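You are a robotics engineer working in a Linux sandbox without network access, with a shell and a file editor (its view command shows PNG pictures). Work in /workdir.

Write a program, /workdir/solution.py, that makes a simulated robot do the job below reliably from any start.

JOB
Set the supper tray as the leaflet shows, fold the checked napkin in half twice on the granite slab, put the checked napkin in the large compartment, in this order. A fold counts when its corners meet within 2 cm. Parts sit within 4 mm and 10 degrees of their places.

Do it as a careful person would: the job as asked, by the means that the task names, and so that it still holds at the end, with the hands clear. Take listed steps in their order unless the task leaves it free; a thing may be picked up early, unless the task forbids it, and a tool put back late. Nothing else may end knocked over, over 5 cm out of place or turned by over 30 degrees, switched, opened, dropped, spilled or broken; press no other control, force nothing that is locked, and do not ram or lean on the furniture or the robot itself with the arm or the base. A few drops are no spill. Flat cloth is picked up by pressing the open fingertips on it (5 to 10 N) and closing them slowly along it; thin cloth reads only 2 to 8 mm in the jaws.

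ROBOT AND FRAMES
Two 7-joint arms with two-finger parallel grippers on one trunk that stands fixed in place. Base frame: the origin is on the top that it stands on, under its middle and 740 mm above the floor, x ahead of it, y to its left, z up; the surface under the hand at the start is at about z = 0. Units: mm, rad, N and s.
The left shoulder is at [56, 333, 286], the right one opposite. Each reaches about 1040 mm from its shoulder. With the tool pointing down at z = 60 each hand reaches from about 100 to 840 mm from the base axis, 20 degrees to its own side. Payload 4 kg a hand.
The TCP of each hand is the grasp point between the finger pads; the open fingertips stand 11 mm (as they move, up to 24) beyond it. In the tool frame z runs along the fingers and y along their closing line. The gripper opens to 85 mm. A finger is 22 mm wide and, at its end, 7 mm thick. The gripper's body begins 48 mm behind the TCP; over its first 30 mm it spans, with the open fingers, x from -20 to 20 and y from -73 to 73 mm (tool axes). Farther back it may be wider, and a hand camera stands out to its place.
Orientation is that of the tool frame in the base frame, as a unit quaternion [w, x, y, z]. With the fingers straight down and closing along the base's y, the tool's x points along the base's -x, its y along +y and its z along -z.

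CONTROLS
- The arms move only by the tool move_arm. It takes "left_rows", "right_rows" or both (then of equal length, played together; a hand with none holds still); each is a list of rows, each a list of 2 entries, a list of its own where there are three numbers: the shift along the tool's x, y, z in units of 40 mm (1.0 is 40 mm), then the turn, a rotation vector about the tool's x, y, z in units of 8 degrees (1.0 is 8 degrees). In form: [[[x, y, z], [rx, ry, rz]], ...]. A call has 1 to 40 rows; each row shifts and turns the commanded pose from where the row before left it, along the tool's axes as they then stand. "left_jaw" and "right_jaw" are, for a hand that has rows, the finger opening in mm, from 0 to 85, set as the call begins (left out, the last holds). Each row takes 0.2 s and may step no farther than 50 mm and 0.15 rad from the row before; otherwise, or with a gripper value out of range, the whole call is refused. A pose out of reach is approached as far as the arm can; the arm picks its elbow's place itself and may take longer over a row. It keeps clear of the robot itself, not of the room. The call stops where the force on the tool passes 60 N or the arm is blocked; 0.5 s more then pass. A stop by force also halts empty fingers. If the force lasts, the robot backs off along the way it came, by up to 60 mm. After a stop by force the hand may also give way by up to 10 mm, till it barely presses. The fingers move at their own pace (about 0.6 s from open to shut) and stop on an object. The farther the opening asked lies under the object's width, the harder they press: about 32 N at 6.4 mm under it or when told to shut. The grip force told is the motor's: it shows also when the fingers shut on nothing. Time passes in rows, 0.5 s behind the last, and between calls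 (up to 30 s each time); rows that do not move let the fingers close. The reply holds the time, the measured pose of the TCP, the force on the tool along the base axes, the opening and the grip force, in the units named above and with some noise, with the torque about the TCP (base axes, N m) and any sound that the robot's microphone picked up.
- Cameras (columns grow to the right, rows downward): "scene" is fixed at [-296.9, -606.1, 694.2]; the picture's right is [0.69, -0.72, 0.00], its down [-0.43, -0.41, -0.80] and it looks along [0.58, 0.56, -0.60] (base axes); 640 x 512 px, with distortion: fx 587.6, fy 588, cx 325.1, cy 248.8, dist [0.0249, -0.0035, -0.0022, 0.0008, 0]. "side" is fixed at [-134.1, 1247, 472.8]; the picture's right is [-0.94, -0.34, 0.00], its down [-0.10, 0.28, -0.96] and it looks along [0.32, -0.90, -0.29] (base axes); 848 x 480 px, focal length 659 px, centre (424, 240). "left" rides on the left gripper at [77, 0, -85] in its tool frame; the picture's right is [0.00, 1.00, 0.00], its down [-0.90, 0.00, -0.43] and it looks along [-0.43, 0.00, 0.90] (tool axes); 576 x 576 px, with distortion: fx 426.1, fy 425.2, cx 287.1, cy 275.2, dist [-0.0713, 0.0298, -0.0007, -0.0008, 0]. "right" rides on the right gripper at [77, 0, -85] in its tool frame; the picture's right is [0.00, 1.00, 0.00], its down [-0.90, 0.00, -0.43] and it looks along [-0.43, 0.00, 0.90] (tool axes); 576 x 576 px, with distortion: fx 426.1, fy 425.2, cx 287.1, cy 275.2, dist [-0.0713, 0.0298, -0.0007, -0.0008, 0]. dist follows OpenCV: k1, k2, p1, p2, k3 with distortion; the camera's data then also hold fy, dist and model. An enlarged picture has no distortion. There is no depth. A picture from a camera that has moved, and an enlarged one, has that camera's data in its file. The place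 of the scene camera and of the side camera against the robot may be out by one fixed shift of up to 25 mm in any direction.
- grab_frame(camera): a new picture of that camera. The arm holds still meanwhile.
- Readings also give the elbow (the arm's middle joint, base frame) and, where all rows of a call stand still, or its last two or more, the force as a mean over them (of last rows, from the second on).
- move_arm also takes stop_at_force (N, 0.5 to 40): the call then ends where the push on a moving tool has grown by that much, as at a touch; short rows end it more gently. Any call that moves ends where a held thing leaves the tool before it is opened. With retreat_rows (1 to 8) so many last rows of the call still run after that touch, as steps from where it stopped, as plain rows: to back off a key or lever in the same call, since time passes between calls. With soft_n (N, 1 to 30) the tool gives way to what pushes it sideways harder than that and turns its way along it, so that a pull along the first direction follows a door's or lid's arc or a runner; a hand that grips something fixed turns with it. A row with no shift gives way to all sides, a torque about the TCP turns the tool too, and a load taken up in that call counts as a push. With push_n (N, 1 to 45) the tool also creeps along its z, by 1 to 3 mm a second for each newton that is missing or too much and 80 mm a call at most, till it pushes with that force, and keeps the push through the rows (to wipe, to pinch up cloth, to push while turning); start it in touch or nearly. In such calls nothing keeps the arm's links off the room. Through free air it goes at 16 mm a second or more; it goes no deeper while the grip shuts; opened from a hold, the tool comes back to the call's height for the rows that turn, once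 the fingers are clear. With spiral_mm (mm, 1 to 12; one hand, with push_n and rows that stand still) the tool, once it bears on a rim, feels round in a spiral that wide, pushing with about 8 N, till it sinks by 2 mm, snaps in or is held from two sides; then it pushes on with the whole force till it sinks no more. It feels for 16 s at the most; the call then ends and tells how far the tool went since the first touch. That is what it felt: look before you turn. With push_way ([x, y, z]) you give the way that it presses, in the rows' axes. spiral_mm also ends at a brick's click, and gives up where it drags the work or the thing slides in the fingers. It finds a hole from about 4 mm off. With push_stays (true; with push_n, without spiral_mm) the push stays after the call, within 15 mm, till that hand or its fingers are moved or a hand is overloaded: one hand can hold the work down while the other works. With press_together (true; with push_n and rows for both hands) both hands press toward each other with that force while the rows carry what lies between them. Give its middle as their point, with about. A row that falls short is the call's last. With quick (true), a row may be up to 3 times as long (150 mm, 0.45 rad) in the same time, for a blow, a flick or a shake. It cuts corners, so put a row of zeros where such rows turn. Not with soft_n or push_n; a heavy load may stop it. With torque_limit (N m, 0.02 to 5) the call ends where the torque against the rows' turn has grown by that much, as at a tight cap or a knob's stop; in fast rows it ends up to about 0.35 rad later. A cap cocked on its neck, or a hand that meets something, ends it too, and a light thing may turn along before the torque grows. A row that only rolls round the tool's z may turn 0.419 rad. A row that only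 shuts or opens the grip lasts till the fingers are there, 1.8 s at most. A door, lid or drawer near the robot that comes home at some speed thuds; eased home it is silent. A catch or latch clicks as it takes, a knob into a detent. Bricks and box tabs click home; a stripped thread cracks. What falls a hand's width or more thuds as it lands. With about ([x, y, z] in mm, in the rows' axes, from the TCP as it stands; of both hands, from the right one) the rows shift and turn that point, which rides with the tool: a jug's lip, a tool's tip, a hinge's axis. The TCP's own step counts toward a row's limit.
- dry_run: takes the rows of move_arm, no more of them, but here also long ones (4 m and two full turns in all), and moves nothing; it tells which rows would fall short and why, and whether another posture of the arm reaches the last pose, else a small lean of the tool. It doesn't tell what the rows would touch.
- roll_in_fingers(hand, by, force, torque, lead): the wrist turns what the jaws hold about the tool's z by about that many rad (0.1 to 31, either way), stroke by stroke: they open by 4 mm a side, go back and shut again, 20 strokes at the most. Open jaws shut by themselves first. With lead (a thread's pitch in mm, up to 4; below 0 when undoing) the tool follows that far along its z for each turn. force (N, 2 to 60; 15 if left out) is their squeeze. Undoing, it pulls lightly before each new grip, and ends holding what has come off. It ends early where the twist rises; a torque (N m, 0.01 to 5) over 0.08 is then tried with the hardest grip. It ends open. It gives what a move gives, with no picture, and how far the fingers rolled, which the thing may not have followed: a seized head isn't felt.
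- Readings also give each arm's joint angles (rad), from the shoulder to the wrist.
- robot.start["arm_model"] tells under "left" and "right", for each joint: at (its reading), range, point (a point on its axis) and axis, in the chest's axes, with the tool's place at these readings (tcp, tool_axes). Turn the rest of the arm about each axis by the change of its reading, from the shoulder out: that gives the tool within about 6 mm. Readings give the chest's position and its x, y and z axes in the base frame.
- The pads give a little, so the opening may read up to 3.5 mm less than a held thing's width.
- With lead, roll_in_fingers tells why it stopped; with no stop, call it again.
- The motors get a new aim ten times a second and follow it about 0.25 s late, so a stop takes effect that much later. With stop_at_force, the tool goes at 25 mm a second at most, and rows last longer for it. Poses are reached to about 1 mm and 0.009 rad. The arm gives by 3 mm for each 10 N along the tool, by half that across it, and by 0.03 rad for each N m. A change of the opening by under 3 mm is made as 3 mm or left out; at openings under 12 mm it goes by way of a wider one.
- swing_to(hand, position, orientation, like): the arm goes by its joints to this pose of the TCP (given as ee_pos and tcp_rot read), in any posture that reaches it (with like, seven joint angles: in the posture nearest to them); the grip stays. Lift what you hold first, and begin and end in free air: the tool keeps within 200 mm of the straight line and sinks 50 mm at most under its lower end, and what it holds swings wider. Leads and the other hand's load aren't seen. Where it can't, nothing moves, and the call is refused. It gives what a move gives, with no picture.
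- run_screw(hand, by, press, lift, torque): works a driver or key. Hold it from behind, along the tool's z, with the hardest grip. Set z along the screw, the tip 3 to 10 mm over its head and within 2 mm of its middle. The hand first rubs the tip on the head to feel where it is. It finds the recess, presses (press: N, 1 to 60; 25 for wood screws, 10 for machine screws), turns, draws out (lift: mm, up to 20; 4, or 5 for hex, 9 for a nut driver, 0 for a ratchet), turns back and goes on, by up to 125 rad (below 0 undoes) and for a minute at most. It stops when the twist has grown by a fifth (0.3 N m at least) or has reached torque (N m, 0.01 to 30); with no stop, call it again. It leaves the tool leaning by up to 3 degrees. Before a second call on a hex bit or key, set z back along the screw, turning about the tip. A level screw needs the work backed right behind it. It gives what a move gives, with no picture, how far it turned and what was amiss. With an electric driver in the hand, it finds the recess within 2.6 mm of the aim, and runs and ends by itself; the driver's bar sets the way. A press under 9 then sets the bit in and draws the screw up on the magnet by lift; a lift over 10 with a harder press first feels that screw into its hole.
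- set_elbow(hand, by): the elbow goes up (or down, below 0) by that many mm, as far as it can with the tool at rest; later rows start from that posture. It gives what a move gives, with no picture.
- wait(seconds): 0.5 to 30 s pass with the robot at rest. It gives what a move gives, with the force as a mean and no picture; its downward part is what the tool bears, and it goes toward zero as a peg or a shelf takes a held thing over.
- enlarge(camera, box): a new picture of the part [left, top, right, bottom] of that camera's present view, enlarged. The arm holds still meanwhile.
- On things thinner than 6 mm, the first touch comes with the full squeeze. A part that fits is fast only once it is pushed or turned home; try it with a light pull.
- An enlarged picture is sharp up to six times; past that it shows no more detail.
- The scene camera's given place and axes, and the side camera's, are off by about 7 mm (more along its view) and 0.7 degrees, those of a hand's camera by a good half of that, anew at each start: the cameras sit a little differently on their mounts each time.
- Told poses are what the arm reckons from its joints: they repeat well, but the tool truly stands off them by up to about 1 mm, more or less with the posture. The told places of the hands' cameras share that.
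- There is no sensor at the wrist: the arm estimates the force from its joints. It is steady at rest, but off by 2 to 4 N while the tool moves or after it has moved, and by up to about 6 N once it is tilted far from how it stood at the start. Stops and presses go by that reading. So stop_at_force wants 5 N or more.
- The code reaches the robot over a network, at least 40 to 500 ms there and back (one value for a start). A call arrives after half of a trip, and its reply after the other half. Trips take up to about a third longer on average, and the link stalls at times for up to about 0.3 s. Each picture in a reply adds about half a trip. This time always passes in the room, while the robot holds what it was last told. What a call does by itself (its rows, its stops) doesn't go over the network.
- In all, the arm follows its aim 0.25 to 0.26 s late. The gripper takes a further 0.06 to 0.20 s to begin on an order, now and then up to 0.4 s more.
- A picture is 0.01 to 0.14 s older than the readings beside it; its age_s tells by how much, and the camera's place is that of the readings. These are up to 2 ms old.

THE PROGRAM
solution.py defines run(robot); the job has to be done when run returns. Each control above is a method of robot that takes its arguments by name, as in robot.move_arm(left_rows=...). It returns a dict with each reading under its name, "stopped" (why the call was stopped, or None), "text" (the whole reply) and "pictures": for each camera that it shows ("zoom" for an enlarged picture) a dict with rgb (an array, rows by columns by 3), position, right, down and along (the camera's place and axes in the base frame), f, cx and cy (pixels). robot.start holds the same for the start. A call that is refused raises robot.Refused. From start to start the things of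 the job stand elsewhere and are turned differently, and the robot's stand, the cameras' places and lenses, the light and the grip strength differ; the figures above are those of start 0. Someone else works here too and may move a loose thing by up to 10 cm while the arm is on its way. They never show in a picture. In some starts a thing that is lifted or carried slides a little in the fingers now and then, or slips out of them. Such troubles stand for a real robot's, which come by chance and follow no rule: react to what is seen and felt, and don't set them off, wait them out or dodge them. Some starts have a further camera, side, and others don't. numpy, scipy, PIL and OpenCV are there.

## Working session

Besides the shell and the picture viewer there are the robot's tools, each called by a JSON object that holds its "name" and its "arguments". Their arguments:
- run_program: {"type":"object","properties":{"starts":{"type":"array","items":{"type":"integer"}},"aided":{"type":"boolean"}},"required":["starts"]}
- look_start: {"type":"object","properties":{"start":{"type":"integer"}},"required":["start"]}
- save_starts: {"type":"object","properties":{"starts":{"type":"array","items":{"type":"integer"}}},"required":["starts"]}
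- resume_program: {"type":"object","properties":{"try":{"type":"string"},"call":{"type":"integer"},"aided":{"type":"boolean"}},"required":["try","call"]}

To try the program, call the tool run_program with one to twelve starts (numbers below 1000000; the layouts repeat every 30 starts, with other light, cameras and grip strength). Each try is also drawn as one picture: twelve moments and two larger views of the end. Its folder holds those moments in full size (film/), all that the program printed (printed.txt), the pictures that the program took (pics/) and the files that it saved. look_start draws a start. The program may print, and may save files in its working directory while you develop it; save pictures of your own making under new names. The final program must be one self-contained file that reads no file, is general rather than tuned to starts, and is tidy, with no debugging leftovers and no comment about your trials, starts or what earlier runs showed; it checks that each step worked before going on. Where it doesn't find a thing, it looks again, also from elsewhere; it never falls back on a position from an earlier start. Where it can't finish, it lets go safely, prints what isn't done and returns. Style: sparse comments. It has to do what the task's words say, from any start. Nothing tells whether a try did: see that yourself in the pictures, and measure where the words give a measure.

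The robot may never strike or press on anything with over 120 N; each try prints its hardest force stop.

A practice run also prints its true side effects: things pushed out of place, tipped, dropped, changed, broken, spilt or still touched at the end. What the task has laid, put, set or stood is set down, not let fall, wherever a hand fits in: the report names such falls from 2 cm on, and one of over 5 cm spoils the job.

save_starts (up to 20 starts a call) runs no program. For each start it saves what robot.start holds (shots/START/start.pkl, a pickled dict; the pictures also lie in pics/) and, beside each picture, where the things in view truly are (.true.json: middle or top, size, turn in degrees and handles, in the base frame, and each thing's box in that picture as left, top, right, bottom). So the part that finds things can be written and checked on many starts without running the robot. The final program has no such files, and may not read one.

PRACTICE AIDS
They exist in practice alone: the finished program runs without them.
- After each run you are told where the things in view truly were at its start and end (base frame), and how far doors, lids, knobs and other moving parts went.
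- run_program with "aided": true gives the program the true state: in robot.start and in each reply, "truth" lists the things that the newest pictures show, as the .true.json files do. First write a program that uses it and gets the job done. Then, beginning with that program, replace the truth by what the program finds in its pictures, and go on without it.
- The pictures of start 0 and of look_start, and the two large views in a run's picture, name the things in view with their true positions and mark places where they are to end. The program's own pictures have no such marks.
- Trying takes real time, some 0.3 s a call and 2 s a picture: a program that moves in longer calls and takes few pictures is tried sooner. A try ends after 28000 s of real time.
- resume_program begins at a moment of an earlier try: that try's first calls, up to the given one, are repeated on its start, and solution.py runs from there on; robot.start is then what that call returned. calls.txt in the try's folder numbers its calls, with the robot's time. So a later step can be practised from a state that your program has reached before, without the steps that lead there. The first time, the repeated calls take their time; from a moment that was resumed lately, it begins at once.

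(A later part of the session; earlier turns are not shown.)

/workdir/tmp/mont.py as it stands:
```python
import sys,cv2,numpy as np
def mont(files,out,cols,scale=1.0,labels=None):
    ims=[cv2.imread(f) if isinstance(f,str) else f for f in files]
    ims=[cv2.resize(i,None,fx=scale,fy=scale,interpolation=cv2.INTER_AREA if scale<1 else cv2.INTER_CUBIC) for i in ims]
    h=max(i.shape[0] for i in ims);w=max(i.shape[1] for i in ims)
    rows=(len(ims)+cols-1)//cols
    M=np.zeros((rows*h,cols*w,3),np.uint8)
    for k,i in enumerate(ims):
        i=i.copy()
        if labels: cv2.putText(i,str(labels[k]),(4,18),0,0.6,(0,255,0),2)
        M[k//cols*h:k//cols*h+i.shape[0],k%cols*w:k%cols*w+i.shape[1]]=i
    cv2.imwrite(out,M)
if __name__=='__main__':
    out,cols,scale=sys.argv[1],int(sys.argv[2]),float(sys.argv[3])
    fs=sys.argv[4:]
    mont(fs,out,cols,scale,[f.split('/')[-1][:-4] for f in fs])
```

```bash
cd /workdir; cat dev/g_napkin.py; cat tmp/build6.sh tmp/build2.sh tmp/final.sh; cat dev/x22.py dev/w0.py dev/xn.py dev/xp.py dev/w1.py
```

```text
def tips_at(point, facing, flip, tilt=0.0):
    """Shut fingertips at a point, closing along `facing`; with a tilt the wrist goes ahead that way."""
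    r = turn(way(facing + 90), tilt) @ tool(facing + flip)
    return point - TIP * r[:, 2], r


def scoop(foot, inward, jut=10, flip=90, jaw=24, deep=4):
    """The way of a finger that slips under the jutting cloth and lifts it off the slab."""
    r = tips_at(foot, heading(inward), flip, -42)[1]
    cos, sin, _ = way(42)
    low, to_tcp = 7 * sin + 0.5, jaw / 2 * (cos * inward + sin * UP) - reach_of_tips(jaw) * r[:, 2]
    marks = (-jut - 9, 60), (-jut - 9, low), (-1, low), (0, low + 9.5), (deep, low + 9.5)
    return [(at(foot + far * inward, z) + to_tcp, r) for far, z in marks]


class Napkin:
    """Folds the napkin and lays it in the tray. Each time an edge is drawn over the same rim of the slab,
    so that a finger gets under all of its layers."""

    def __init__(self, table):
        self.table, self.room = table, table.room
        self.hand = self.view = self.outline = None
        self.rim = self.inward = self.aside = self.in_front = None
        self.level = CLOTH

    @property
    def centre(self):
        return at(self.outline.centre, 0)

    def look(self, near, distance=470):
        self.table.use(self.hand)
        for turned, farther in ((0, 0), (45, 70), (0, 140)):
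            with suppress(Trouble):
                yaws = self.room.tray[2] + turned + np.arange(0, 360, 90)
                self.view = self.hand.look_at(at(near, self.level), distance + farther, yaws)
                self.outline = see_napkin(self.view, at(near, self.level))
                if self.outline and self.outline.whole:
                    return
                near = self.outline.centre if self.outline else near
        raise Trouble("the napkin wasn't seen whole")

    def expect(self, *sides):
        """Checks the outline's size against these shares of the napkin's side."""
        size = np.sort(self.outline.size)
        if np.abs(size - NAPKIN * np.array(sides)).max() > 18:
            raise Trouble(f"the napkin doesn't lie as it should, it measures {size[0]:.0f} by {size[1]:.0f} mm")

    def corner(self, *ways):
        return at(max(self.outline.corners, key=lambda corner: corner @ sum(ways)), 0)

    def edge(self, near):
        return at(self.outline.edge(near, self.inward), 0)

    def squared(self, direction):
        """The direction of the outline's sides that is nearest to this one."""
        return way(self.outline.yaw + 90 * np.round(wrap(heading(direction) - self.outline.yaw) / 90))

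    def see_rim(self, reach):
        view = copy(self.view)
        view.free = view.free.copy()
        view.hide(self.outline.points)
        self.rim, self.inward = see_rim(view, self.rim, self.inward, reach) or (self.rim, self.inward)

    def survey(self):
        """Looks at the flat napkin and picks the rim: the outer one if the arm reaches it, else the front one."""
        self.hand = self.table.nearest(self.table.slab)[0]
        self.look(self.table.slab, 520)
        self.expect(1, 1)
        far, middle = (way(self.room.tray[2] + a) for a in (0, -90 if self.hand.side == "left" else 90))
        self.in_front = self.hand.chain.stretch(scoop(self.centre - SLAB * middle - 100 * far, middle)[1]) >= 0.6
        self.inward, self.aside = (far, middle) if self.in_front else (middle, far)
        self.rim = self.centre - SLAB * self.inward
        self.see_rim(32)

    def drag(self, point, shift, alongs, spins=(0,)):
        """Draws and turns the cloth with two fingertips that stand in line with one of `alongs`."""
        hand, tip, options = self.hand, CLOTH + reach_of_tips(80), []
        for along, flip, spin in product(alongs, (90, -90), spins):
            path = [(at(point + share * shift, tip + z), tool(heading(along) + flip + share * spin))
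                    for share, z in ((0, 45), (0, 3), (0.33, 0), (0.67, 0), (1, 0), (1, 45))]
            options.append((abs(hand.polar(path[0])[3] - hand.polar(hand.pose)[3]) / 900, path))
        path = self.reach(options, 80)
        hand.move(path[1:2], step=20)
        force = float(np.clip(4 + hand.read("ft_force")[2], 3, 14))
        hand.stay(3, push_n=force)
        for _ in range(3):
            rest = [(at(p, hand.pose[0][2]), r) for p, r in path[2:5]]
            stop = hand.move(rest, step=8, settle=1, push_n=force)
            if not stop or norm(hand.pose[0] - rest[0][0]) > norm(hand.pose[0] - point):
                break
        hand.move([raised(hand.pose, 45)], step=25)

    def reach(self, options, jaw, spare=()):
        """Goes to the beginning of the easiest path, and gives that path."""
        best = self.hand.easiest(options, jaw, ("table", "clutter", *spare))
        if best is None:
            raise Trouble("the napkin is out of reach")
        self.hand.travel(best[1], jaw=jaw)
        return best[1]

    def swivel(self, side, leeway):
        """Turns the cloth till that side of it faces the rim, and takes it to where the rim is reached best."""
        inward, yaw, length = self.inward, self.outline.yaw, self.outline.size.max()

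        def strain(spot):
            poses = (scoop(spot, inward)[1], tips_at(spot + 30 * inward, 0, 0),
                     tips_at(spot + 300 * inward, heading(inward), 0, 20))
            return max(map(self.hand.chain.stretch, poses)) + norm(spot - self.rim) / 1000

        goal = min((self.rim + by * self.aside for by in np.linspace(-leeway, leeway, 9)), key=strain)
        goal, spin = goal + (length / 2 + 15) * inward, wrap(heading(-inward) - heading(self.squared(side)))
        spins = [spin, spin - 360 * np.sign(spin)] if abs(spin) > 135 else [spin]
        self.drag(self.centre, goal - self.centre, [way(yaw), way(yaw + 90)], spins)
        self.look(goal, 330 + length / 2.3)

    def draw_over(self, side, inset, want, press):
        """Draws the cloth till it juts over the rim `inset` from a corner; gives that spot of the rim and the jut."""
        for left in range(4, -1, -1):
            self.see_rim(6)
            inward = self.inward
            corner, other = self.corner(-inward, side), self.corner(-inward, -side)
            grip = self.edge(corner + inset * unit(other - corner))
            jut, spin = (self.rim - grip) @ inward, wrap(heading(inward) - heading(self.squared(inward)))
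            if abs(jut - want) < 2.2 and abs(spin) < 3.2 or not left:
                return grip + jut * inward, jut
            point = self.edge((corner + other) / 2) + press * inward
            shift = (self.rim - point - turn(UP, spin) @ (grip - point)) @ inward - want
            shift = (shift + np.sign(shift)) * inward
            self.drag(point, shift, [np.cross(UP, inward)], [spin])
            self.look(self.centre + shift - 30 * inward, 520 if self.outline.size.min() > 0.7 * NAPKIN else 470)

    def carry(self, paths, side, inset, jut, press, jaw, gaps, spare=()):
        """Scoops up the edge and takes it along one of `paths`; the fingers' gap tells if all layers are in them."""
        hand = self.hand
        for tries, more in enumerate((0, 2, -2, 5, 0)):
            path = self.reach(paths(*self.draw_over(side, inset, jut + more, press)), jaw, spare)
            hand.move(path[1:2], step=15, settle=1)
            hand.move(path[2:5], step=3)
            hand.stay(jaw=0)
            if gaps[0] < hand.gap < gaps[1] + (tries > 1):
                break
            hand.stay(jaw=jaw)
            hand.move(path[3::-1], step=6)
            self.drag(self.centre, 25 * self.inward, [np.cross(UP, self.inward)])
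            self.look(self.centre, 520)
        else:
            raise Trouble("the napkin's edge couldn't be taken")
        stop = hand.move(path[5:], step=25)
        if stop and norm(hand.pose[0] - path[-1][0]) > 20:
            raise Trouble(f"the arm was stopped with the napkin: {stop}")
        hand.stay(jaw=22)
        p, r = hand.pose
        hand.move([(p + 8 * UP - 12 * r[:, 2], r), (p + 70 * UP - 25 * r[:, 2], r)], step=25)

    def fold_paths(self, side, foot, jut, slant, pivot, rise, short, drift):
        """Ways to turn the edge over. With a slant it is peeled off slantwise, so that its other corner comes along,
        and then swung square about a pivot on the crease. short and drift allow for the bend and for creep."""
        inward = self.inward
        start, target = self.corner(side, -inward), self.corner(side, inward)
        aside = unit(self.corner(-side, -inward) - start + self.corner(-side, inward) - target)
        sign = np.sign(np.cross(inward, aside)[2])
        ahead, slant = sign * np.cross(aside, UP), sign * slant
        pivot = ((target + start - 2 * foot) @ ahead - short) / 2 * ahead + pivot * aside
        drift = ((target - start) @ aside + drift) * aside
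        facing, skew = heading(ahead), wrap(heading(ahead) - heading(inward))
        normal = way(facing + slant)
        marks = [(28 * ahead, 0.6 * rise, 0.4 * slant, -22), (60 * way(facing + slant / 2), rise, 1.1 * slant, 5),
                 (pivot @ normal * normal, rise, 1.8 * slant, 30)]
        for done in np.linspace(0, 1, 7):
            normal = way(facing + slant * (1 - done))
            marks.append(((1.92 + 0.08 * done) * (pivot @ normal) * normal + done * drift, 15 if done else 25,
                          2 * (slant * (1 - done) + skew), min(38, 75 - 45 * done)))
        options = []
        for flip, lean in product((90, -90), (40, 34, 28, 22)):
            path, wanted = scoop(foot, inward, jut, flip), []
            for shift, height, yaw, tilt in marks:
                yaw += heading(inward)
                toward_leaflet = max(way(yaw - self.room.tray[2])[0], 0.1)
                wanted.append(tips_at(at(foot + shift, self.level + height), yaw, flip, min(tilt, lean / toward_leaflet)))
            wanted = subdivide(path[-1], wanted, 50, 0.25)
            eased = [self.hand.chain.eased(pose) for pose in wanted]
            cost = (40 - lean) / 30 + max(norm((a[1] - b[1])[:, 2]) for a, b in zip(wanted, eased))
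            options.append((cost, path + eased))
        return options

    def lay_paths(self, foot, jut):
        """Ways to let the folded napkin hang from its loose edges and trail it into the compartment."""
        chain, inward, box, options = self.hand.chain, self.inward, self.room.on_tray(COMPARTMENT), []
        offset = (foot - self.centre) @ np.cross(UP, -inward)
        for facing, flip, lean in product(self.room.tray[2] + np.array([90, 0, -90]), (90, -90), (28, 18, 8)):
            end = box + (71 - jut) * way(facing) + offset * way(facing + 90)
            lift = [chain.eased(tips_at(at(foot + far * inward, z), heading(-inward), flip, tilt))
                    for far, z, tilt in ((15, 60, 35), (45, 120, 20), (90, 195, 0), (110, 255, 0))]
            land = [chain.eased(tips_at(at(end - far * way(facing), z), facing, flip, min(tilt, lean)))
                    for far, z, tilt in ((190, 255, 0), (190, 190, 0), (150, 148, 0), (80, 72, 5), (40, 40, 12),
                                         (12, 22, 22), (0, 14, 28))]
            if min(norm((p - chain.base)[:2]) for p, _ in subdivide(lift[-1], land, 40)) > 190:
                path = scoop(foot, inward, jut, -flip, 40, 12) + lift + land
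                options.append((abs(wrap(facing - heading(-inward))) / 400 + (28 - lean) / 60, path))
        return options

    def first_fold(self):
        self.survey()
        side, (short, drift) = -self.aside, (7, -1) if self.in_front else (3, -7)
        paths = partial(self.fold_paths, side, slant=32, pivot=77, rise=48, short=short, drift=drift)
        self.carry(paths, side, inset=45, jut=10.5, press=35, jaw=24, gaps=(1.1, 1.95))
        self.level = CLOTH + 2
        self.look(self.centre + 80 * self.inward)
        self.expect(0.5, 1)

    def second_fold(self):
        side, short = -self.aside, 4 if self.in_front else 13
        self.swivel(side, 60)
        paths = partial(self.fold_paths, side, slant=0, pivot=0, rise=52, short=short, drift=-3)
        self.carry(paths, side, inset=68, jut=10.5, press=48, jaw=24, gaps=(1.75, 2.38))
        self.look(self.centre + 80 * self.inward, 380)
        self.expect(0.5, 0.5)

    def put_away(self):
        self.table.find_tray(self.hand)
        self.swivel(self.inward, 80)
        self.carry(self.lay_paths, self.aside, inset=60, jut=12.5, press=48, jaw=40, gaps=(2.45, 3.5), spare=("tray",))
        box = self.room.on_tray(COMPARTMENT)
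        self.look(box, 330)
        self.expect(0.5, 0.5)
        if np.abs((self.outline.corners - box) @ turn(UP, self.room.tray[2]))[:, :2].max() > 108:
            raise Trouble("the napkin doesn't lie wholly in the compartment")
#!/bin/bash
cd /workdir; cat dev/[a-h]_*.py dev/xn.py dev/xp.py dev/w0.py $(for f in "$@"; do echo dev/$f.py; done) > solution.py
#!/bin/bash
cd /workdir; cat dev/[a-g]_*.py dev/xn.py dev/xp.py dev/$1.py > solution.py
#!/bin/bash
cd /workdir; cat dev/[a-h]_*.py > solution.py
def run(robot):
    for x in robot.start.get('truth', []): TRUTH[x['name']] = x
    T = Table(robot); T.survey(0)
    for part in T.parts: T.set_part(part)
    TAG[0] = 'end'; T.hands[0].look_at(at(T.room.tray, 12), 440); log('LOC done', T.hands[0].readings['time'])

def setup2(robot):
    for x in robot.start['truth']: TRUTH[x['name']] = x
    T = Table(robot); T.slab = np.array(TRUTH['granite slab']['top']); tray = T.slab + [-14, 370, 0]; room = T.room
    room.tray = np.array([tray[0], tray[1], -1.0]); room.leaflets = [(at(tray + [193, 46, 0], 0), -1.0), (at(tray + [193, 820, 0], 0), -1.0)]
    for p in T.parts:
        if NAMES[p.name] in TRUTH: T.note(p, tpose(p.name))
    return T
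def spread(): return int(round(max(norm((a - b)[:2]) for a, b in combinations(own(), 2))))
ri = lambda x: np.round(x).astype(int).tolist()
def _note(N, tag, **k):
    if 'checked napkin' not in TRUTH: log('LOC', tag, k); return
    C = own(); v, w = N.inward, N.aside
    if not hasattr(N, 'order'):
        o = sorted(range(4), key=lambda i: C[i] @ v); N.order = sorted(o[:2], key=lambda i: C[i] @ w) + sorted(o[2:], key=lambda i: C[i] @ w)
    K1, K2, K3, K4 = C[N.order] @ np.array([v, w]).T
    if tag == 'end': k['off'] = ri((at(TRUTH['checked napkin']['centre'], 0) - N.room.on_tray(COMPARTMENT))[:2]); k['ext'] = ri(np.abs((N.outline.corners - N.room.on_tray(COMPARTMENT)) @ turn(UP, N.room.tray[2]))[:, :2].max())
    if tag in ('one', 'two', 'end'): k['size'] = ri(N.outline.size)
    one = spread() > 150
    log('LOC', tag, *(() if tag == 'flat' else (ri(K1 - K3), ri(K2 - K4)) if one else (ri(K1 - K3), ri(K2 - K3), ri(K4 - K3), 'sp', spread())), 't%d' % TRUTH['checked napkin']['top_z'], k or '')
    rec(tag, K=C[N.order], **k)
_expect = Napkin.expect
def _expect2(N, *sides):
    N.count = getattr(N, 'count', 0) + 1
    if N.count > 1: _note(N, ('one', 'two', 'end')[min(N.count, 4) - 2])
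    return _expect(N, *sides)
Napkin.expect = _expect2
_survey = Napkin.survey
def _survey2(N):
    _survey(N); _note(N, 'flat', hand=N.hand.side, front=bool(N.in_front))
Napkin.survey = _survey2
_look = Napkin.look
def _look2(N, near, dist=470):
    N.table.use(N.hand); TAG[0] = {380: 'two', 330: 'end'}.get(dist, 'flat' if N.level == CLOTH else 'one'); r = _look(N, near, dist); TAG[0] = ''; return r
Napkin.look = _look2
_carry = Napkin.carry
INCARRY = [False]
def _carry2(N, *a, **k):
    INCARRY[0] = True
    try: return _carry(N, *a, **k)
    finally: INCARRY[0] = False
Napkin.carry = _carry2
_stay = Hand.stay
def _stay2(H, count=1, **k):
    r = _stay(H, count, **k)
    if INCARRY[0] and k.get('jaw') == 0: log('LOC shut', H.gap)
    return r
Hand.stay = _stay2
_easiest = Hand.easiest
def _e(H, options, gap, spare=(), margin=4.0):
    r = _easiest(H, options, gap, spare, margin)
    if r is None and len(options) < 9:
        for o in options[:1] + options[-1:]: log('LOC dbg', H.side, 'clear', [round(H.room.clearance([p], gap, spare)) for p in o[1]], 'strain', [round(H.chain.plan(o[1][:i + 1], H.joints)[1], 2) for i in range(len(o[1]))], o[1][0][0].round())
    if r and 'tray' in spare: log('LOC facing', round(heading(r[1][-1][0] - r[1][-6][0])))
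    return r
Hand.easiest = _e
_use0 = Table.use
def _use1(T, hand):
    v = _use0(T, hand)
    if v and hand.wood is None: hand.wood = wood_colour(v)
    return v
Table.use = _use1

import os, time, pickle
from itertools import combinations
np.set_printoptions(precision=1, suppress=True, linewidth=200)
LOG = open('log.txt', 'a')
def log(*a): print(*a, file=LOG, flush=True)
def start_no(): return int(os.getcwd().split('start')[-1].split('_')[0])
_call = Hand.call
TRUTH = {}
def _logged(self, control, **k):
    t = time.time()
    r = _call(self, control, **k); h = self.side
    for x in r.get('truth', []): TRUTH[x['name']] = x
    if h+'_ee_pos' in r:
        known = ('_ee_pos','_tcp_rot','_ft_force','_torque','_finger_gap','_grasp_force','_joint angles','_elbow','chest','time','joints allow','mean force','stops so far')
        extra = [l[:200] for l in r['text'].split('\n') if not any(x in l.split(':')[0] for x in known)]
        log('%.1f' % r['time'], control, h, {a: (len(v) if 'rows' in a and not isinstance(v, int) else v) for a, v in k.items() if a not in ('hand','position','orientation','like')}, '->', r[h+'_ee_pos'], 'F', r[h+'_ft_force'], 'T', r[h+'_torque'], 'gap', r[h+'_finger_gap'], r[h+'_grasp_force'], 'q', np.round(r[h+'_joint angles'], 2).tolist(), extra or '', 'real %.1f' % (time.time()-t))
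    return r
Hand.call = _logged
def zoom_at(H, cam, P, size):
    c = H.robot.start['pictures'].get(cam)
    if c is None:
        f = sorted(__import__('glob').glob('/workdir/runs/*_start%d/pics/000_%s.json' % (start_no(), cam)))[0]; c = __import__('json').load(open(f)); c['rgb'] = cv2.imread(f[:-4] + 'png')
    d = np.array(P, float) - c['position']; z = d @ c['along']
    u, v = c['cx'] + c['f']*(d @ c['right'])/z, c['cy'] + c['f']*(d @ c['down'])/z
    h, w = c['rgb'].shape[:2]; a = min(w/2, size/2*c['f']/z); b = a*h/w
    u = np.clip(u, a, w-a); v = np.clip(v, b, h-b)
    return H.call('enlarge', camera=cam, box=[int(x) for x in (u-a, v-b, u+a, v+b)])['pictures']['zoom']
def own(): return np.array(TRUTH['checked napkin']['own_corners'])
def setup(robot, sides=('right',)):
    for x in robot.start['truth']: TRUTH[x['name']] = x
    slab = np.array(TRUTH['granite slab']['top']); tray = slab + [-14, 370, 0]
    room = Room(); room.tray = np.array([tray[0], tray[1], -1.0]); room.leaflets = [(at(np.array(TRUTH['leaflet']['centre']) - [96, -2, 0], 0), -1.0, 212) if 'leaflet' in TRUTH else (at(tray + [193, 46, 0], 0), -1.0, 232), (at(tray + [193, 820, 0], 0), -1.0, 235)]
    for n, r, h in (('soup cup', 42, 68), ('soup cup cover', 42, 34), ('salt pot', 17, 54), ('pepper pot', 17, 54), ('relish dish', 26, 32)):
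        if n in TRUTH: room.posts[n] = [(TRUTH[n]['centre'][:2], r, h)]
    rd = dict(robot.start); hands = {s: Hand(robot, rd, room, s) for s in ('left', 'right')}
    L = hands['left']; L.travel([L.cartesian([118, 420, 350, 0, 0, 0])])
    H = hands['right']; b = heading(H.chain.base - tray)
    views = [H.look_at(at(tray, 12), 440, [b + o + d for d in (0, -20, 20, -40, 40)], raise_by=6) for o in (-80, 0, 80)]
    room.tray, H.mount, q = fit_tray(views, room.tray, H.mount, True)
    log('calibrated', room.tray, H.mount.round(2).tolist(), q)
    pickle.dump(H.mount, open('mount.pkl', 'wb'))
    return hands, slab
def look_cloth(H, near, dist, tag, z=9.5):
    V = H.look_at(at(near, z), dist, [89, 179, 269, 359]); O = see_napkin(V, at(near, z))
    log('PIC', tag, 'size', O.size, 'whole', O.whole)
    return O
class Fr:
    def __init__(s, K1, u, v, order): s.K1, s.u, s.v, s.order = at(K1, 0), u, v, list(order)
    def P(s, a, b): return s.K1 + a*s.u + b*s.v
    def n(s, f): return np.sin(np.radians(f))*s.u + np.cos(np.radians(f))*s.v
    def hd(s, f): return heading(s.n(f))
    def note(s, tag):
        t = TRUTH['checked napkin']; c = own()[s.order]
        L = np.array([[round((k - s.K1) @ s.u), round((k - s.K1) @ s.v), k[2]] for k in c]).astype(int)
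        log('LOC', tag, L.tolist(), 'top', int(t['top_z']), t['lies_open'], (L[0]-L[2])[:2].tolist(), (L[1]-L[3])[:2].tolist(), 'sp', int(max(norm(a-b) for a, b in combinations(c, 2)))); return c
def track5(pts, flip, z0):
    out = []
    for p, h, hd, t, *r in pts:
        R = turn(np.cross(UP, way(hd)), t) @ turn(way(hd), r[0] if r else 0) @ tool(hd + flip)
        out.append((at(p, z0 + h) - TIP*R[:, 2], R))
    return out
def rollpath(F, g, end, D, phi1, h, k, last, tilt, t0=0, tend=30, roll=0, rise=45, hend=12, hd0=0):
    D0 = norm(at(end - g, 0)); f0 = np.degrees(np.arctan2((end-g) @ F.u, (end-g) @ F.v))
    pts = [(g, 0, F.hd(hd0), t0, roll), (g + 0.3*rise*F.n(0), 0.6*rise, F.hd(hd0*0.7 + k*phi1*0.3), t0 + (tilt-t0)*0.6, roll*0.6), (g + 0.9*rise*F.n(phi1/2), rise, F.hd(hd0*0.3 + k*phi1*0.7), tilt, roll*0.3), (g + D*F.n(phi1), 30 + (h-20), F.hd(k*phi1), tilt)]
    for s in np.linspace(0, 1, 7)[1:]:
        f = phi1 + (f0-phi1)*s
        pts.append((g + (D + (D0-D)*s)*F.n(f), h if s < 0.9 else hend, F.hd(k*phi1*(1-s) + last*s), min(tilt, tend + 45*(1-s))))
    return pts
def pinch(H, pose, jaw, force=7, lift=0.0):
    p, R = pose; p = p + (TIP - reach_of_tips(jaw))*R[:, 2] + lift*UP
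    H.move([(p + 2*UP, R)], step=20, jaw=jaw)
    H.stay(3, push_n=force)
    H.stay(2, push_n=force, jaw=0)
    log('pinched', H.gap)
def release(H, v, kind, z0, opening=22):
    H.stay(1, jaw=opening)
    p, R = H.pose
    if kind == 0:
        H.move([(p + 8*UP - 12*R[:, 2], R), (p - 25*R[:, 2] + 70*UP, R)], step=25)
    else:
        low = (hand_points(int(opening))[:40*3] @ R.T + p)[:, 2].min()
        low = (hand_points(int(opening)) @ R.T + p)[:, 2].min()
        p = p + (z0 + 1.5 - low)*UP
        H.move([(p, R), (p + kind*v, R), (p + (kind + 10)*v + 70*UP, R)], step=12)
import json
def rec(kind, **k):
    with open('rec.jsonl', 'a') as f: print(json.dumps(dict(kind=kind, **k), default=lambda x: np.round(np.asarray(x, float), 1).tolist()), file=f)
def loc(F): return np.array([[(k - F.K1) @ F.u, (k - F.K1) @ F.v, k[2]] for k in own()[F.order]])
def roll2(F, g, end, D, P):
    phi, h, k, last, tilt, rise, hd0 = (P[x] for x in 'phi h k last tilt rise hd0'.split()); t0 = P.get('t0', 0)
    D0 = norm(at(end - g, 0)); f0 = np.degrees(np.arctan2((end-g) @ F.u, (end-g) @ F.v)); y1 = k*phi - hd0
    pts = [(g, 0, F.hd(hd0), t0), (g + 0.3*rise*F.n(hd0), 0.6*rise, F.hd(hd0*0.7 + y1*0.3), t0 + (tilt-t0)*0.6), (g + 0.9*rise*F.n((phi + hd0)/2), rise, F.hd(hd0*0.3 + y1*0.7), tilt), (g + D*F.n(phi), 10 + h, F.hd(y1), tilt, P['roll']*0.5)]
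    for s in np.linspace(0, 1, 7)[1:]:
        f = phi + (f0-phi)*s; b = np.sin(np.pi*s)
        pts.append((g + (D + (D0-D)*s + P['bulge']*b)*F.n(f), h if s < 0.9 else P.get('hend', 12), F.hd(k*phi*(1-s) + last*s - hd0 + P['ymid']*b), min(tilt, P.get('tend', 30) + 45*(1-s)), P['roll']*(b if s > 0.5 else 0.5 + b/2)))
    return pts
def pinch2(H, F, inner, hd, flip, jaw, dh, force, still, ztop):
    """inner: where the inner finger's face stands."""
    n = way(hd); tl = lambda g: -np.degrees(np.arcsin(min(dh/max(g, 14), 0.14)))
    p, R = track5([(inner - jaw/2*n, -dh/2, hd, tl(jaw))], flip, ztop)[0]
    p = p + (TIP - reach_of_tips(jaw))*R[:, 2]
    H.move([(p + 2*UP, R)], step=20, jaw=jaw, settle=1)
    H.stay(3, push_n=force)
    gs = [jaw] + [g for g in np.arange(jaw - 8, 13, -8)] + [0]
    for g0, g1 in zip(gs, gs[1:]):
        R = H.pose[1]
        shift = R.T @ (n*(g0 - g1)/2*still*(1 if g1 else 0.5)) - [0, 0, reach_of_tips(g1) - reach_of_tips(g0)]
        spin = R.T @ np.cross(UP, n)*(tl(g1) - tl(g0))
        H.rows([[(shift/40).tolist(), (spin/8).tolist()], STILL], jaw=g1, push_n=force)
    log('pinched', H.gap)
def feasible(H, W, gap=0):
    if os.environ.get("DBG"): log("feas", H.room.clearance(W, gap, ("table",)), H.chain.follow(H.joints[None], subdivide(H.pose, W, 40)), H.joints.round(2).tolist())
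    return H.room.clearance(W, gap, ('table',)) > 5 and H.chain.follow(H.joints[None], subdivide(H.pose, W, 40))[0] < 0.97
def errs(F, tag, **k):
    L = loc(F); log('LOC', tag, L[:, :2].round().astype(int).tolist(), 'top', int(TRUTH['checked napkin']['top_z']), (L[0]-L[2])[:2].round().astype(int).tolist(), (L[1]-L[3])[:2].round().astype(int).tolist(),
        'sp', int(max(norm((a-b)[:2]) for a, b in combinations(L, 2))), k or ''); rec(tag, K=L, **k); return L
def rub(H, p, d, force, z=10.5, jaw=0):
    d = at(d, 0); hd = heading(d)
    path = lambda f: [(at(p, z + 45 + TIP), tool(hd + f)), (at(p, z + 3 + TIP), tool(hd + f)), (at(p + d, z + TIP), tool(hd + f)), (at(p + d, z + 45 + TIP), tool(hd + f))]
    b = H.easiest([(abs(H.polar(path(f)[0])[3] - H.polar(H.pose)[3])/900, path(f)) for f in (0, 90, 180, -90)], jaw, spare=('table',))
    if b is None: log('LOC unreachable rub'); return
    W = b[1]; H.travel(W, jaw=jaw); H.move(W[1:2], step=25); H.stay(3, push_n=force); q, R = H.pose
    H.move([(q + d, R)], step=6, push_n=force, settle=1); q, R = H.pose
    H.move([(q + 45*UP, R)], step=25)
def straddle(H, pose, jaw, force):
    p, R = pose; p = p + (TIP - reach_of_tips(jaw))*R[:, 2]
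    H.move([(p + 2*UP, R)], step=20, jaw=jaw, settle=1); H.stay(3, push_n=force)
    gs = [jaw] + [g for g in np.arange(jaw - 12, 13, -12)] + [0]
    for g0, g1 in zip(gs, gs[1:]):
        H.rows([[[0, 0, -(reach_of_tips(g1) - reach_of_tips(g0))/40], [0, 0, 0]], STILL], jaw=g1, push_n=force)
    log('pinched', H.gap)
NAMES = dict(cup='soup cup', cover='soup cup cover', dish='relish dish', salt='salt pot', pepper='pepper pot', spoon='beech soup spoon')
COUNT = [0]; LAST = {}; HELD = [None]; TAG = ['']
_logged2 = Hand.call
def tpose(n):
    t = TRUTH[NAMES[n]]; return at(t['centre'], t['foot_top_z'][0]), turn(UP, t['yaw'] + 90)
def _watch(self, control, **k):
    try: r = _logged2(self, control, **k)
    except self.robot.Refused as e: log('LOC refused', control, e); raise
    COUNT[0] += 1
    if r.get('stopped') and 'stop_at_force' not in k: log('LOC stopped', r['stopped'])
    if 'spiral_mm' in k: log('LOC spiral', [l for l in r['text'].split('\n') if 'spiral' in l or 'touch' in l or 'felt' in l])
    for n, t in TRUTH.items():
        if 'centre' not in t or n in ('empanada', 'checked napkin'): continue
        s = np.array([*t['centre'], t.get('yaw', 0), t.get('tilt', 0)], float)
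        if HELD[0] and n == NAMES[HELD[0]]: pass
        elif n in LAST and (norm((s - LAST[n])[:3]) > 2.5 or s[4] - LAST[n][4] > 3): log('LOC moved', n, LAST[n], s, 'call', COUNT[0], control, self.pose[0])
        LAST[n] = s
    return r
Hand.call = _watch
_picture = Hand.picture
def _tagged(self):
    v = _picture(self)
    with open('views.pkl', 'ab') as f: pickle.dump(dict(tag=TAG[0], call=COUNT[0], side=self.side, pose=self.pose, gap=self.gap, mount=self.mount, wood=self.wood, truth=dict(TRUTH), tray=self.room.tray), f)
    return v
Hand.picture = _tagged
def trace(owner, name, show=None, tag=True):
    f = getattr(owner, name) if owner else globals()[name]
    def g(*a, **k):
        old = TAG[0]; part = next((x for x in a if isinstance(x, Part)), None) or next((x.part for x in a if isinstance(x, Move)), None)
        if tag: TAG[0] = name + (' ' + part.name if part else '')
        if name == 'put': HELD[0] = part.name
        try: r = f(*a, **k)
        except Trouble as e: log('LOC trouble in', name, e); raise
        finally:
            TAG[0] = old
            if name == 'put': HELD[0] = None
        if show:
            text = show(r, part, *a)
            if text is not None: log('LOC', name, part.name if part else '', text, '#%d' % COUNT[0])
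        return r
    setattr(owner, name, g) if owner else globals().__setitem__(name, g)
def err(part): return (part.pose[0] - tpose(part.name)[0]) if NAMES[part.name] in TRUTH else None
trace(Table, 'overview'); trace(Table, 'use', lambda r, p, T, h: (h.side, T.room.tray, h.mount) if r else None)
trace(Table, 'survey', lambda r, p, T, o: ([l[0] for l in T.room.leaflets], [(q.name, q.pose[0][:2]) for q in T.parts]))
trace(Table, 'look_for'); trace(Table, 'take', lambda r, p, T, m: None if r else (r, m.hand.gap, err(p))); trace(Table, 'put', lambda r, p, T, m: None if r else r)
trace(Table, 'sits', lambda r, p, T, h, _, *x: (bool(r), 'off', (p.pose[0] - T.place_of(p))[:2], 'true', NAMES[p.name] in TRUTH and (tpose(p.name)[0] - T.place_of(p, np.array([*TRUTH['supper tray']['centre'][:2], TRUTH['supper tray']['yaw'] + 90])), TRUTH[NAMES[p.name]]['tilt'], TRUTH[NAMES[p.name]]['yaw'])))
trace(Table, 'see_tray', lambda r, p, T, v, span: r - T.room.tray if norm(r - T.room.tray) > 3 or norm(r - T.room.tray) == 0 else None, False)
trace(Hand, 'travel', None, False)
trace(None, 'plan_move', lambda r, p, *a: None if r else 'none')

def run(robot):
    T = setup2(robot); N = Napkin(T); log('LOC variant', start_no() % 30)
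    try: N.first_fold(); N.second_fold(); N.put_away()
    except Trouble as e: log('LOC trouble', e)
```

```bash
cd /workdir/tmp; cat rp.py; cat mc.py mc2.py; grep LOC ../runs/052_start100103/log.txt 2>/dev/null | head; ls ../runs/052_start100103 ../runs/052_start100103/pics | head -80
```

```text
from off import *
def setup(d,side='right',placed=0):
    n=int(d.split('start')[1]); T=table(n,placed); H=[h for h in T.hands if h.side==side][0]; P={int(p.split('/')[-1][:3]):p for p in pics(d)}
    mine=[k for k in P if P[k].endswith(side+'.png')]
    H.wood=S.wood_colour([view(P[k],H) for k in mine[:3]])
    place,H.mount,share=S.fit_tray([view(P[k],H) for k in mine[3:6]],T.room.tray,H.mount,(10,10,1.5,*S.MOUNT_GIVE)); H.calibrated=True; T.note_tray(place); print('tray',place,H.mount,share)
    def V(k,gap=85):
        H.readings[side+'_finger_gap']=gap; return view(P[k],H)
    return T,H,V
def show(p): return '%s ax %s x %.0f'%(p[0],(p[1][:,2]*100).round(),S.heading(p[1][:,0]))
exec(open('/workdir/tmp/vl.py').read())
class Robot:
    class Refused(Exception): pass
    def __init__(s,n):
        s.start=pickle.load(open('/workdir/shots/%d/start.pkl'%(n%30),'rb')); s.r=dict(s.start); s.ch={h:Chain(s.start,h) for h in('left','right')}; s.rows=0; s.swings=0; s.worst=0; s.width=None
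    def put(s,h,p,R,q):
        x,y,z,w=Rotation.from_matrix(R).as_quat(); s.r[h+'_ee_pos']=p.tolist(); s.r[h+'_tcp_rot']=[w,x,y,z]; s.r[h+'_joint angles']=q.tolist()
    def move_arm(s,**k):
        for h in('left','right'):
            if h+'_rows' not in k: continue
            p=np.array(s.r[h+'_ee_pos']); w,x,y,z=s.r[h+'_tcp_rot']; R=Rotation.from_quat([x,y,z,w]).as_matrix(); q=np.array([s.r[h+'_joint angles']])
            if h+'_jaw' in k: s.r[h+'_finger_gap']=max(k[h+'_jaw'],s.width or 0)
            for d,r in k[h+'_rows']:
                assert np.linalg.norm(d)*40<=50 and np.linalg.norm(r)*8<=8.6; s.rows+=1
                p=p+R@np.array(d)*40; R=R@Rotation.from_rotvec(np.radians(8*np.array(r))).as_matrix(); q,m,pts=s.ch[h].approach(q,(p,R),3); s.worst=max(s.worst,s.ch[h].strain(q,m,pts)[0])
            s.put(h,p,R,q[0])
        return dict(s.r,text='',stopped=None)
    def swing_to(s,hand,position,orientation,like):
        w,x,y,z=orientation; s.swings+=1; s.put(hand,np.array(position),Rotation.from_quat([x,y,z,w]).as_matrix(),np.array(like)); return dict(s.r,text='',stopped=None)
Hand.picture=lambda s:None
def fit_part(v,p,pose,*a): return pose,1.0
def scene(l):
    r=Robot(l); T=Table(r); th=things(l); room=T.room; T.slab=np.array(th['granite slab']['top']); tr=T.slab+[-14,370,0]; room.tray=np.array([tr[0],tr[1],-1.]); room.leaflets=[(at(np.array(th['leaflet']['centre'])-[96,-2,0],0),-1.)]
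    T.hands=T.nearest(room.on_tray((0,100)))
    for h in T.hands: h.calibrated=True
    for p in T.parts:
        T.note(p,(at(th[NAMES[p.name]]['centre'],0),turn(UP,th[NAMES[p.name]]['yaw']+90)))
        if isinstance(p,Pot): p.period=120
    return r,T,th
if __name__=='__main__' and sys.argv[0].endswith('mc.py'):
  for seed in range(int(sys.argv[1]),int(sys.argv[2])):
    l=seed%30; rng=np.random.default_rng(seed); r,T,th=scene(l); room=T.room; out=[]
    T.see_tray=lambda v,s:room.tray; T.sits=lambda *a:True
    for part in T.parts:
        r.width=part.width; state=dict(n=0)
        def notice(view,p,sought=True):
            if sought:
                state['n']+=1
                if state['n']==2:
                    for _ in range(100):
                        pose=(p.pose[0]+rng.uniform(45,100)*way(rng.uniform(0,360)),turn(UP,rng.normal(0,10))@p.pose[1]); keep=room.posts['trunk']; room.posts['trunk']=keep[:3]
                        ok=room.distance(p.body(pose)*[1,1,0]+[0,0,5],(p.name,'table')).min()>15 and pose[0][1]<room.tray[1]+425-p.radius; room.posts['trunk']=keep
                        if ok: T.note(p,pose); break
            return True
        T.notice=notice; t=time.time(); r.worst=0
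        try: T.set_part(part); out.append('%s %d %.1f %.0fs'%(part.name,state['n'],r.worst,time.time()-t))
        except Trouble as e: out.append('%s FAIL %s %s'%(part.name,part.pose[0][:2].round(),e)); T.note(part,(T.place_of(part),np.eye(3)))
    print(seed,' | '.join(out),r.rows,r.swings,flush=True)
__name__='x'; exec(open('/workdir/tmp/mc.py').read())
for seed in range(int(sys.argv[1]),int(sys.argv[2])):
    l=seed%30; rng=np.random.default_rng(seed); r,T,th=scene(l); room=T.room
    T.see_tray=lambda v,s:room.tray; T.sits=lambda *a:True; T.notice=lambda *a,**k:True
    k=3+seed%3
    for p in T.parts[:k]: T.note(p,(T.place_of(p),np.eye(3))); p.placed=True
    part=T.parts[k]; r.width=part.width
    while True:
        p=room.on_tray((rng.uniform(-160,160),rng.uniform(-140,400))); p[2]=room.level(p)
        if k<5: pose=(p+17.6*UP,turn(way(rng.uniform(0,360)),94))
        else: pose=(room.on_tray((rng.uniform(-90,0),140+14.6+rng.uniform(0,4))),turn(UP,-1+(5 if seed%2 else 175)))
        B=part.body(pose)
        if room.distance(B,(part.name,'table','tray')).min()>3 and (k==5 or room.over_tray(B).min()>0): break
    T.note(part,pose); t=time.time(); moves=[]; f=T.put; T.put=lambda m:(moves.append((m.hand.side,int(m.hold[1][2,2]*100),m.goal[0].round().tolist())),f(m))[1]
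    try: T.set_part(part); res='ok'
    except Trouble as e: res='FAIL %s'%e
    print(seed,part.name,pose[0]-at(room.tray,0),round(heading(pose[1][:,2])),res,moves,'%.1f %.0fs'%(r.worst,time.time()-t),flush=True)
    if 'FAIL' in res and len(sys.argv)>3:
        for h in T.hands:
            G=grips(h,part); print('   ',h.side,[(round(c,2),round(H[1][2,2],2),round(h.chain.plan([compose(part.pose,inverse(H))],h.joints)[1],2)) for c,H,o in G])
../runs/052_start100103:
calls.txt
film
film.png
pics
printed.txt
solution.py

../runs/052_start100103/pics:
000_left.json
000_left.png
000_right.json
000_right.png
000_scene.json
000_scene.png
000_side.json
000_side.png
005_left.json
005_left.png
007_left.json
007_left.png
010_left.json
010_left.png
014_right.json
014_right.png
016_right.json
016_right.png
019_right.json
019_right.png
022_right.json
022_right.png
024_right.json
024_right.png
027_right.json
027_right.png
030_right.json
030_right.png
035_right.json
035_right.png
036_right.json
036_right.png
040_right.json
040_right.png
044_right.json
044_right.png
051_right.json
051_right.png
054_right.json
054_right.png
058_right.json
058_right.png
059_right.json
059_right.png
062_right.json
062_right.png
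066_right.json
066_right.png
073_right.json
073_right.png
076_right.json
076_right.png
078_right.json
078_right.png
082_right.json
082_right.png
086_right.json
086_right.png
093_right.json
093_right.png
095_right.json
095_right.png
097_right.json
097_right.png
101_right.json
101_right.png
106_right.json
106_right.png
113_right.json
113_right.png
115_right.json
```

```bash
cd /workdir/tmp; cat off.py; ls ../runs/052_start100103/pics | grep png | tail -42 | tr '\n' ' '; sed -n 120,200p ../runs/052_start100103/calls.txt | cut -c1-150; cat u2.py u3.py u5.py
```

```text
"""offline helpers: rebuild a Table from a shot and recorded pictures"""
import pickle,sys,os,json,glob,importlib.util,numpy as np,cv2
np.set_printoptions(precision=1,suppress=True,linewidth=200)
src=''.join(open(f).read() for f in sorted(glob.glob('/workdir/dev/[a-h]_*.py')))
open('/workdir/tmp/sol_cur.py','w').write(src)
spec=importlib.util.spec_from_file_location('sol','/workdir/tmp/sol_cur.py'); S=importlib.util.module_from_spec(spec); spec.loader.exec_module(S)
NAMES = dict(cup='soup cup', cover='soup cup cover', dish='relish dish', salt='salt pot', pepper='pepper pot', spoon='beech soup spoon')
class R:
    class Refused(Exception): pass
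    def __init__(s,n): s.start=pickle.load(open('/workdir/shots/%d/start.pkl'%(n%30),'rb'))
def truth(n): return {t['name']:t for c in ('right','left','scene','side') if os.path.exists('/workdir/shots/%d/pics/000_%s.true.json'%(n%30,c)) for t in json.load(open('/workdir/shots/%d/pics/000_%s.true.json'%(n%30,c)))['things']}
def table(n,placed=0):
    T=S.Table(R(n)); t=truth(n); T.slab=np.array(t['granite slab']['top']); tray=T.slab+[-14,370,0]; room=T.room
    room.tray=np.array([tray[0],tray[1],-1.0]); room.leaflets=[(S.at(tray+[193,46,0],0),-1.0),(S.at(tray+[193,820,0],0),-1.0)]
    T.hands=T.nearest(room.on_tray((0,100)))
    for i,p in enumerate(T.parts):
        if i<placed: T.note(p,(T.place_of(p),S.turn(S.UP,-1))); p.placed=True
        elif NAMES[p.name] in t: x=t[NAMES[p.name]]; T.note(p,(S.at(x['centre'],0),S.turn(S.UP,x['yaw']+90)))
    return T
def view(path,hand):
    d=json.load(open(path[:-4]+'.json')); d['rgb']=cv2.imread(path)[...,::-1]; return S.View(d,hand)
def pics(d): return sorted([p for p in glob.glob(d+'/pics/*.png') if '/000_' not in p],key=lambda p:int(p.split('/')[-1].split('_')[0]))
022_right.png 024_right.png 027_right.png 030_right.png 035_right.png 036_right.png 040_right.png 044_right.png 051_right.png 054_right.png 058_right.png 059_right.png 062_right.png 066_right.png 073_right.png 076_right.png 078_right.png 082_right.png 086_right.png 093_right.png 095_right.png 097_right.png 101_right.png 106_right.png 113_right.png 115_right.png 118_right.png 121_right.png 128_right.png 130_right.png 132_right.png 135_right.png 138_right.png 140_right.png 142_right.png 145_right.png 147_right.png 149_right.png 152_right.png 154_right.png 156_right.png 159_right.png 120 294.5 s move_arm
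121 294.8 s grab_frame
122 299.4 s move_arm
123 299.7 s grab_frame
124 303.6 s move_arm
125 303.9 s grab_frame
126 310.9 s move_arm
127 311.1 s grab_frame
128 317.5 s move_arm
129 317.8 s grab_frame
130 333.1 s move_arm
from off import *
def views(d):
    V=[]
    with open(d+'/views.pkl','rb') as f:
        while True:
            try: V.append(pickle.load(f))
            except EOFError: break
    return V,[p for p in pics(d) if p.endswith(('left.png','right.png'))]
def load(d,i,T,V,P):
    H=[h for h in T.hands if h.side==V[i]['side']][0]; H.mount,H.wood=V[i]['mount'],V[i]['wood']; p,r=V[i]['pose']
    x,y,z,w=S.Rotation.from_matrix(r).as_quat(); H.readings[H.side+'_ee_pos']=p; H.readings[H.side+'_tcp_rot']=[w,x,y,z]; H.readings[H.side+'_finger_gap']=V[i]['gap']
    return H,view(P[i],H)
if __name__=='__main__':
  for d in sorted(glob.glob('/workdir/runs/05[89]_*')):
    n=int(d.split('start')[1]); T=table(n); V,P=views(d); N=S.Napkin(T); out=[]
    for i in range(3,min(8,len(V))):
        if V[i]['tag']!='flat': break
        N.hand,N.view=load(d,i,T,V,P); t=V[i]['truth']['checked napkin']; N.outline=S.see_napkin(N.view,S.at(t['centre'],9.5))
        if i==3:
            front=T.slab[1]<-550; N.inward=S.way(V[i]['tray'][2]+(0 if front else 90)); N.rim=N.centre-193*N.inward; N.aside=S.way(89 if front else -1); true=S.way(-1 if front else 89); rim=S.at(T.slab,0)-193*true
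        N.see_rim(32 if i==3 else 6); C=np.array(t['own_corners']); c,o=N.corner(-N.inward,-N.aside),N.corner(-N.inward,N.aside)
        tc,to=(min(C,key=lambda k:S.norm((k-x)[:2])) for x in (c,o))
        out.append('rim %.1f %.1f° c %s %s j %.0f/%.0f'%((N.rim-rim)@true,S.heading(N.inward)-S.heading(true),(c-tc)[:2].round().astype(int),(o-to)[:2].round().astype(int),(rim-tc)@true,(rim-to)@true))
    print(n,n%30,' | '.join(out))
from u2 import *
from mont import mont
ims=[];lb=[]
for d in sorted(sum((glob.glob('/workdir/runs/%s_*'%r) for r in sys.argv[1].split(',')),[]),key=lambda d:(table(int(d.split('start')[1])).slab[1]<-550,d)):
    n=int(d.split('start')[1]); T=table(n); V,P=views(d); I=[i for i,v in enumerate(V) if v['tag']==sys.argv[2]]
    if not I: continue
    i=I[0]; H,v=load(d,i,T,V,P); t=V[i]['truth']['checked napkin']; front=T.slab[1]<-550; inw=S.way(-1 if front else 89); asd=S.way(89 if front else -1)
    C=np.array(t['own_corners']); c=S.at(np.median(C,axis=0),11)+80*asd-20*inw
    a,b=np.meshgrid(np.arange(-110,110,.6),np.arange(45,-35,-.6)); G=c+a[...,None]*asd+b[...,None]*inw
    im=cv2.convertScaleAbs(v.sample(G)[...,::-1],alpha=1.4).copy()
    for k,col in zip(C,((0,255,0),(255,255,0),(255,0,0),(0,255,255))):
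        cv2.circle(im,(int(((k-c)@asd+110)/.6),int((45-(k-c)@inw)/.6)),2,col,-1)
    ims.append(im); lb.append('%d %s'%(n,'F' if front else 'O'))
mont(ims,'/workdir/tmp/m1.png',4,1,lb)
from u2 import *
from mont import mont
ims=[];lb=[]
for d in sorted(sum((glob.glob('/workdir/runs/%s_*'%r) for r in sys.argv[1].split(',')),[]),key=lambda d:(table(int(d.split('start')[1])).slab[1]<-550,d)):
    n=int(d.split('start')[1]); T=table(n); V,P=views(d); I=[i for i,v in enumerate(V) if v['tag']=='two']
    if not I: continue
    i=I[0]-1; H,v=load(d,i,T,V,P); t=V[i]['truth']['checked napkin']; front=T.slab[1]<-550; inw=S.way(-1.2 if front else 88.8); asd=S.way(88.8 if front else -1.2)
    rim=S.at(T.slab,0)-193*inw; C=np.array(t['own_corners']); O=S.see_napkin(v,S.at(t['centre'],11.5))
    f=lambda p:np.array([(p-rim)@inw,(p-rim)@asd])
    C0=np.array(V[3]['truth']['checked napkin']['own_corners']); o=sorted(range(4),key=lambda k:C0[k]@inw); o=sorted(o[:2],key=lambda k:C0[k]@asd)+sorted(o[2:],key=lambda k:C0[k]@asd)
    K=np.array([f(c) for c in C[o]]); a0=K[2][1]; K[:,1]-=a0
    oc=np.array([f(S.at(c,0)) for c in O.corners]); oc[:,1]-=a0; oc=oc[np.lexsort((oc[:,1],oc[:,0]>150))]
    C1=np.array(V[i+1]['truth']['checked napkin']['own_corners']); K1=np.array([f(c) for c in C1[o]]); K1[:,1]-=a0
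    ri=lambda x:str(np.round(x).astype(int).tolist()).replace(' ','')
    print(n,'F' if front else 'O','K1..4',ri(K),'outline',ri(oc),'yaw %.1f'%(((O.yaw-S.heading(inw)+45)%90-45)*np.sign(np.cross(inw,asd)[2])),'after',ri(K1))
    c=rim+(a0+80)*asd+150*inw
    a,b=np.meshgrid(np.arange(-115,115,1.),np.arange(185,-185,-1.)); G=S.at(c,11)+a[...,None]*asd+b[...,None]*inw
    ims.append(cv2.convertScaleAbs(v.sample(G)[...,::-1],alpha=1.4).copy()); lb.append('%d %s'%(n,'F' if front else 'O'))
mont(ims,'/workdir/tmp/m1.png',6,1,lb)
```

```bash
cd /workdir/tmp; cat > v1.py <<'E'
from rp import *
from mont import mont
d='/workdir/runs/052_start100103'
ks=[118,121,128,130,132,135,138,140,142,145,147,149]
mont([cv2.imread(d+'/pics/%03d_right.png'%k) for k in ks],'/workdir/tmp/m1.png',4,0.7,[str(k) for k in ks])
E
python v1.py
```

```text
(no output)
```

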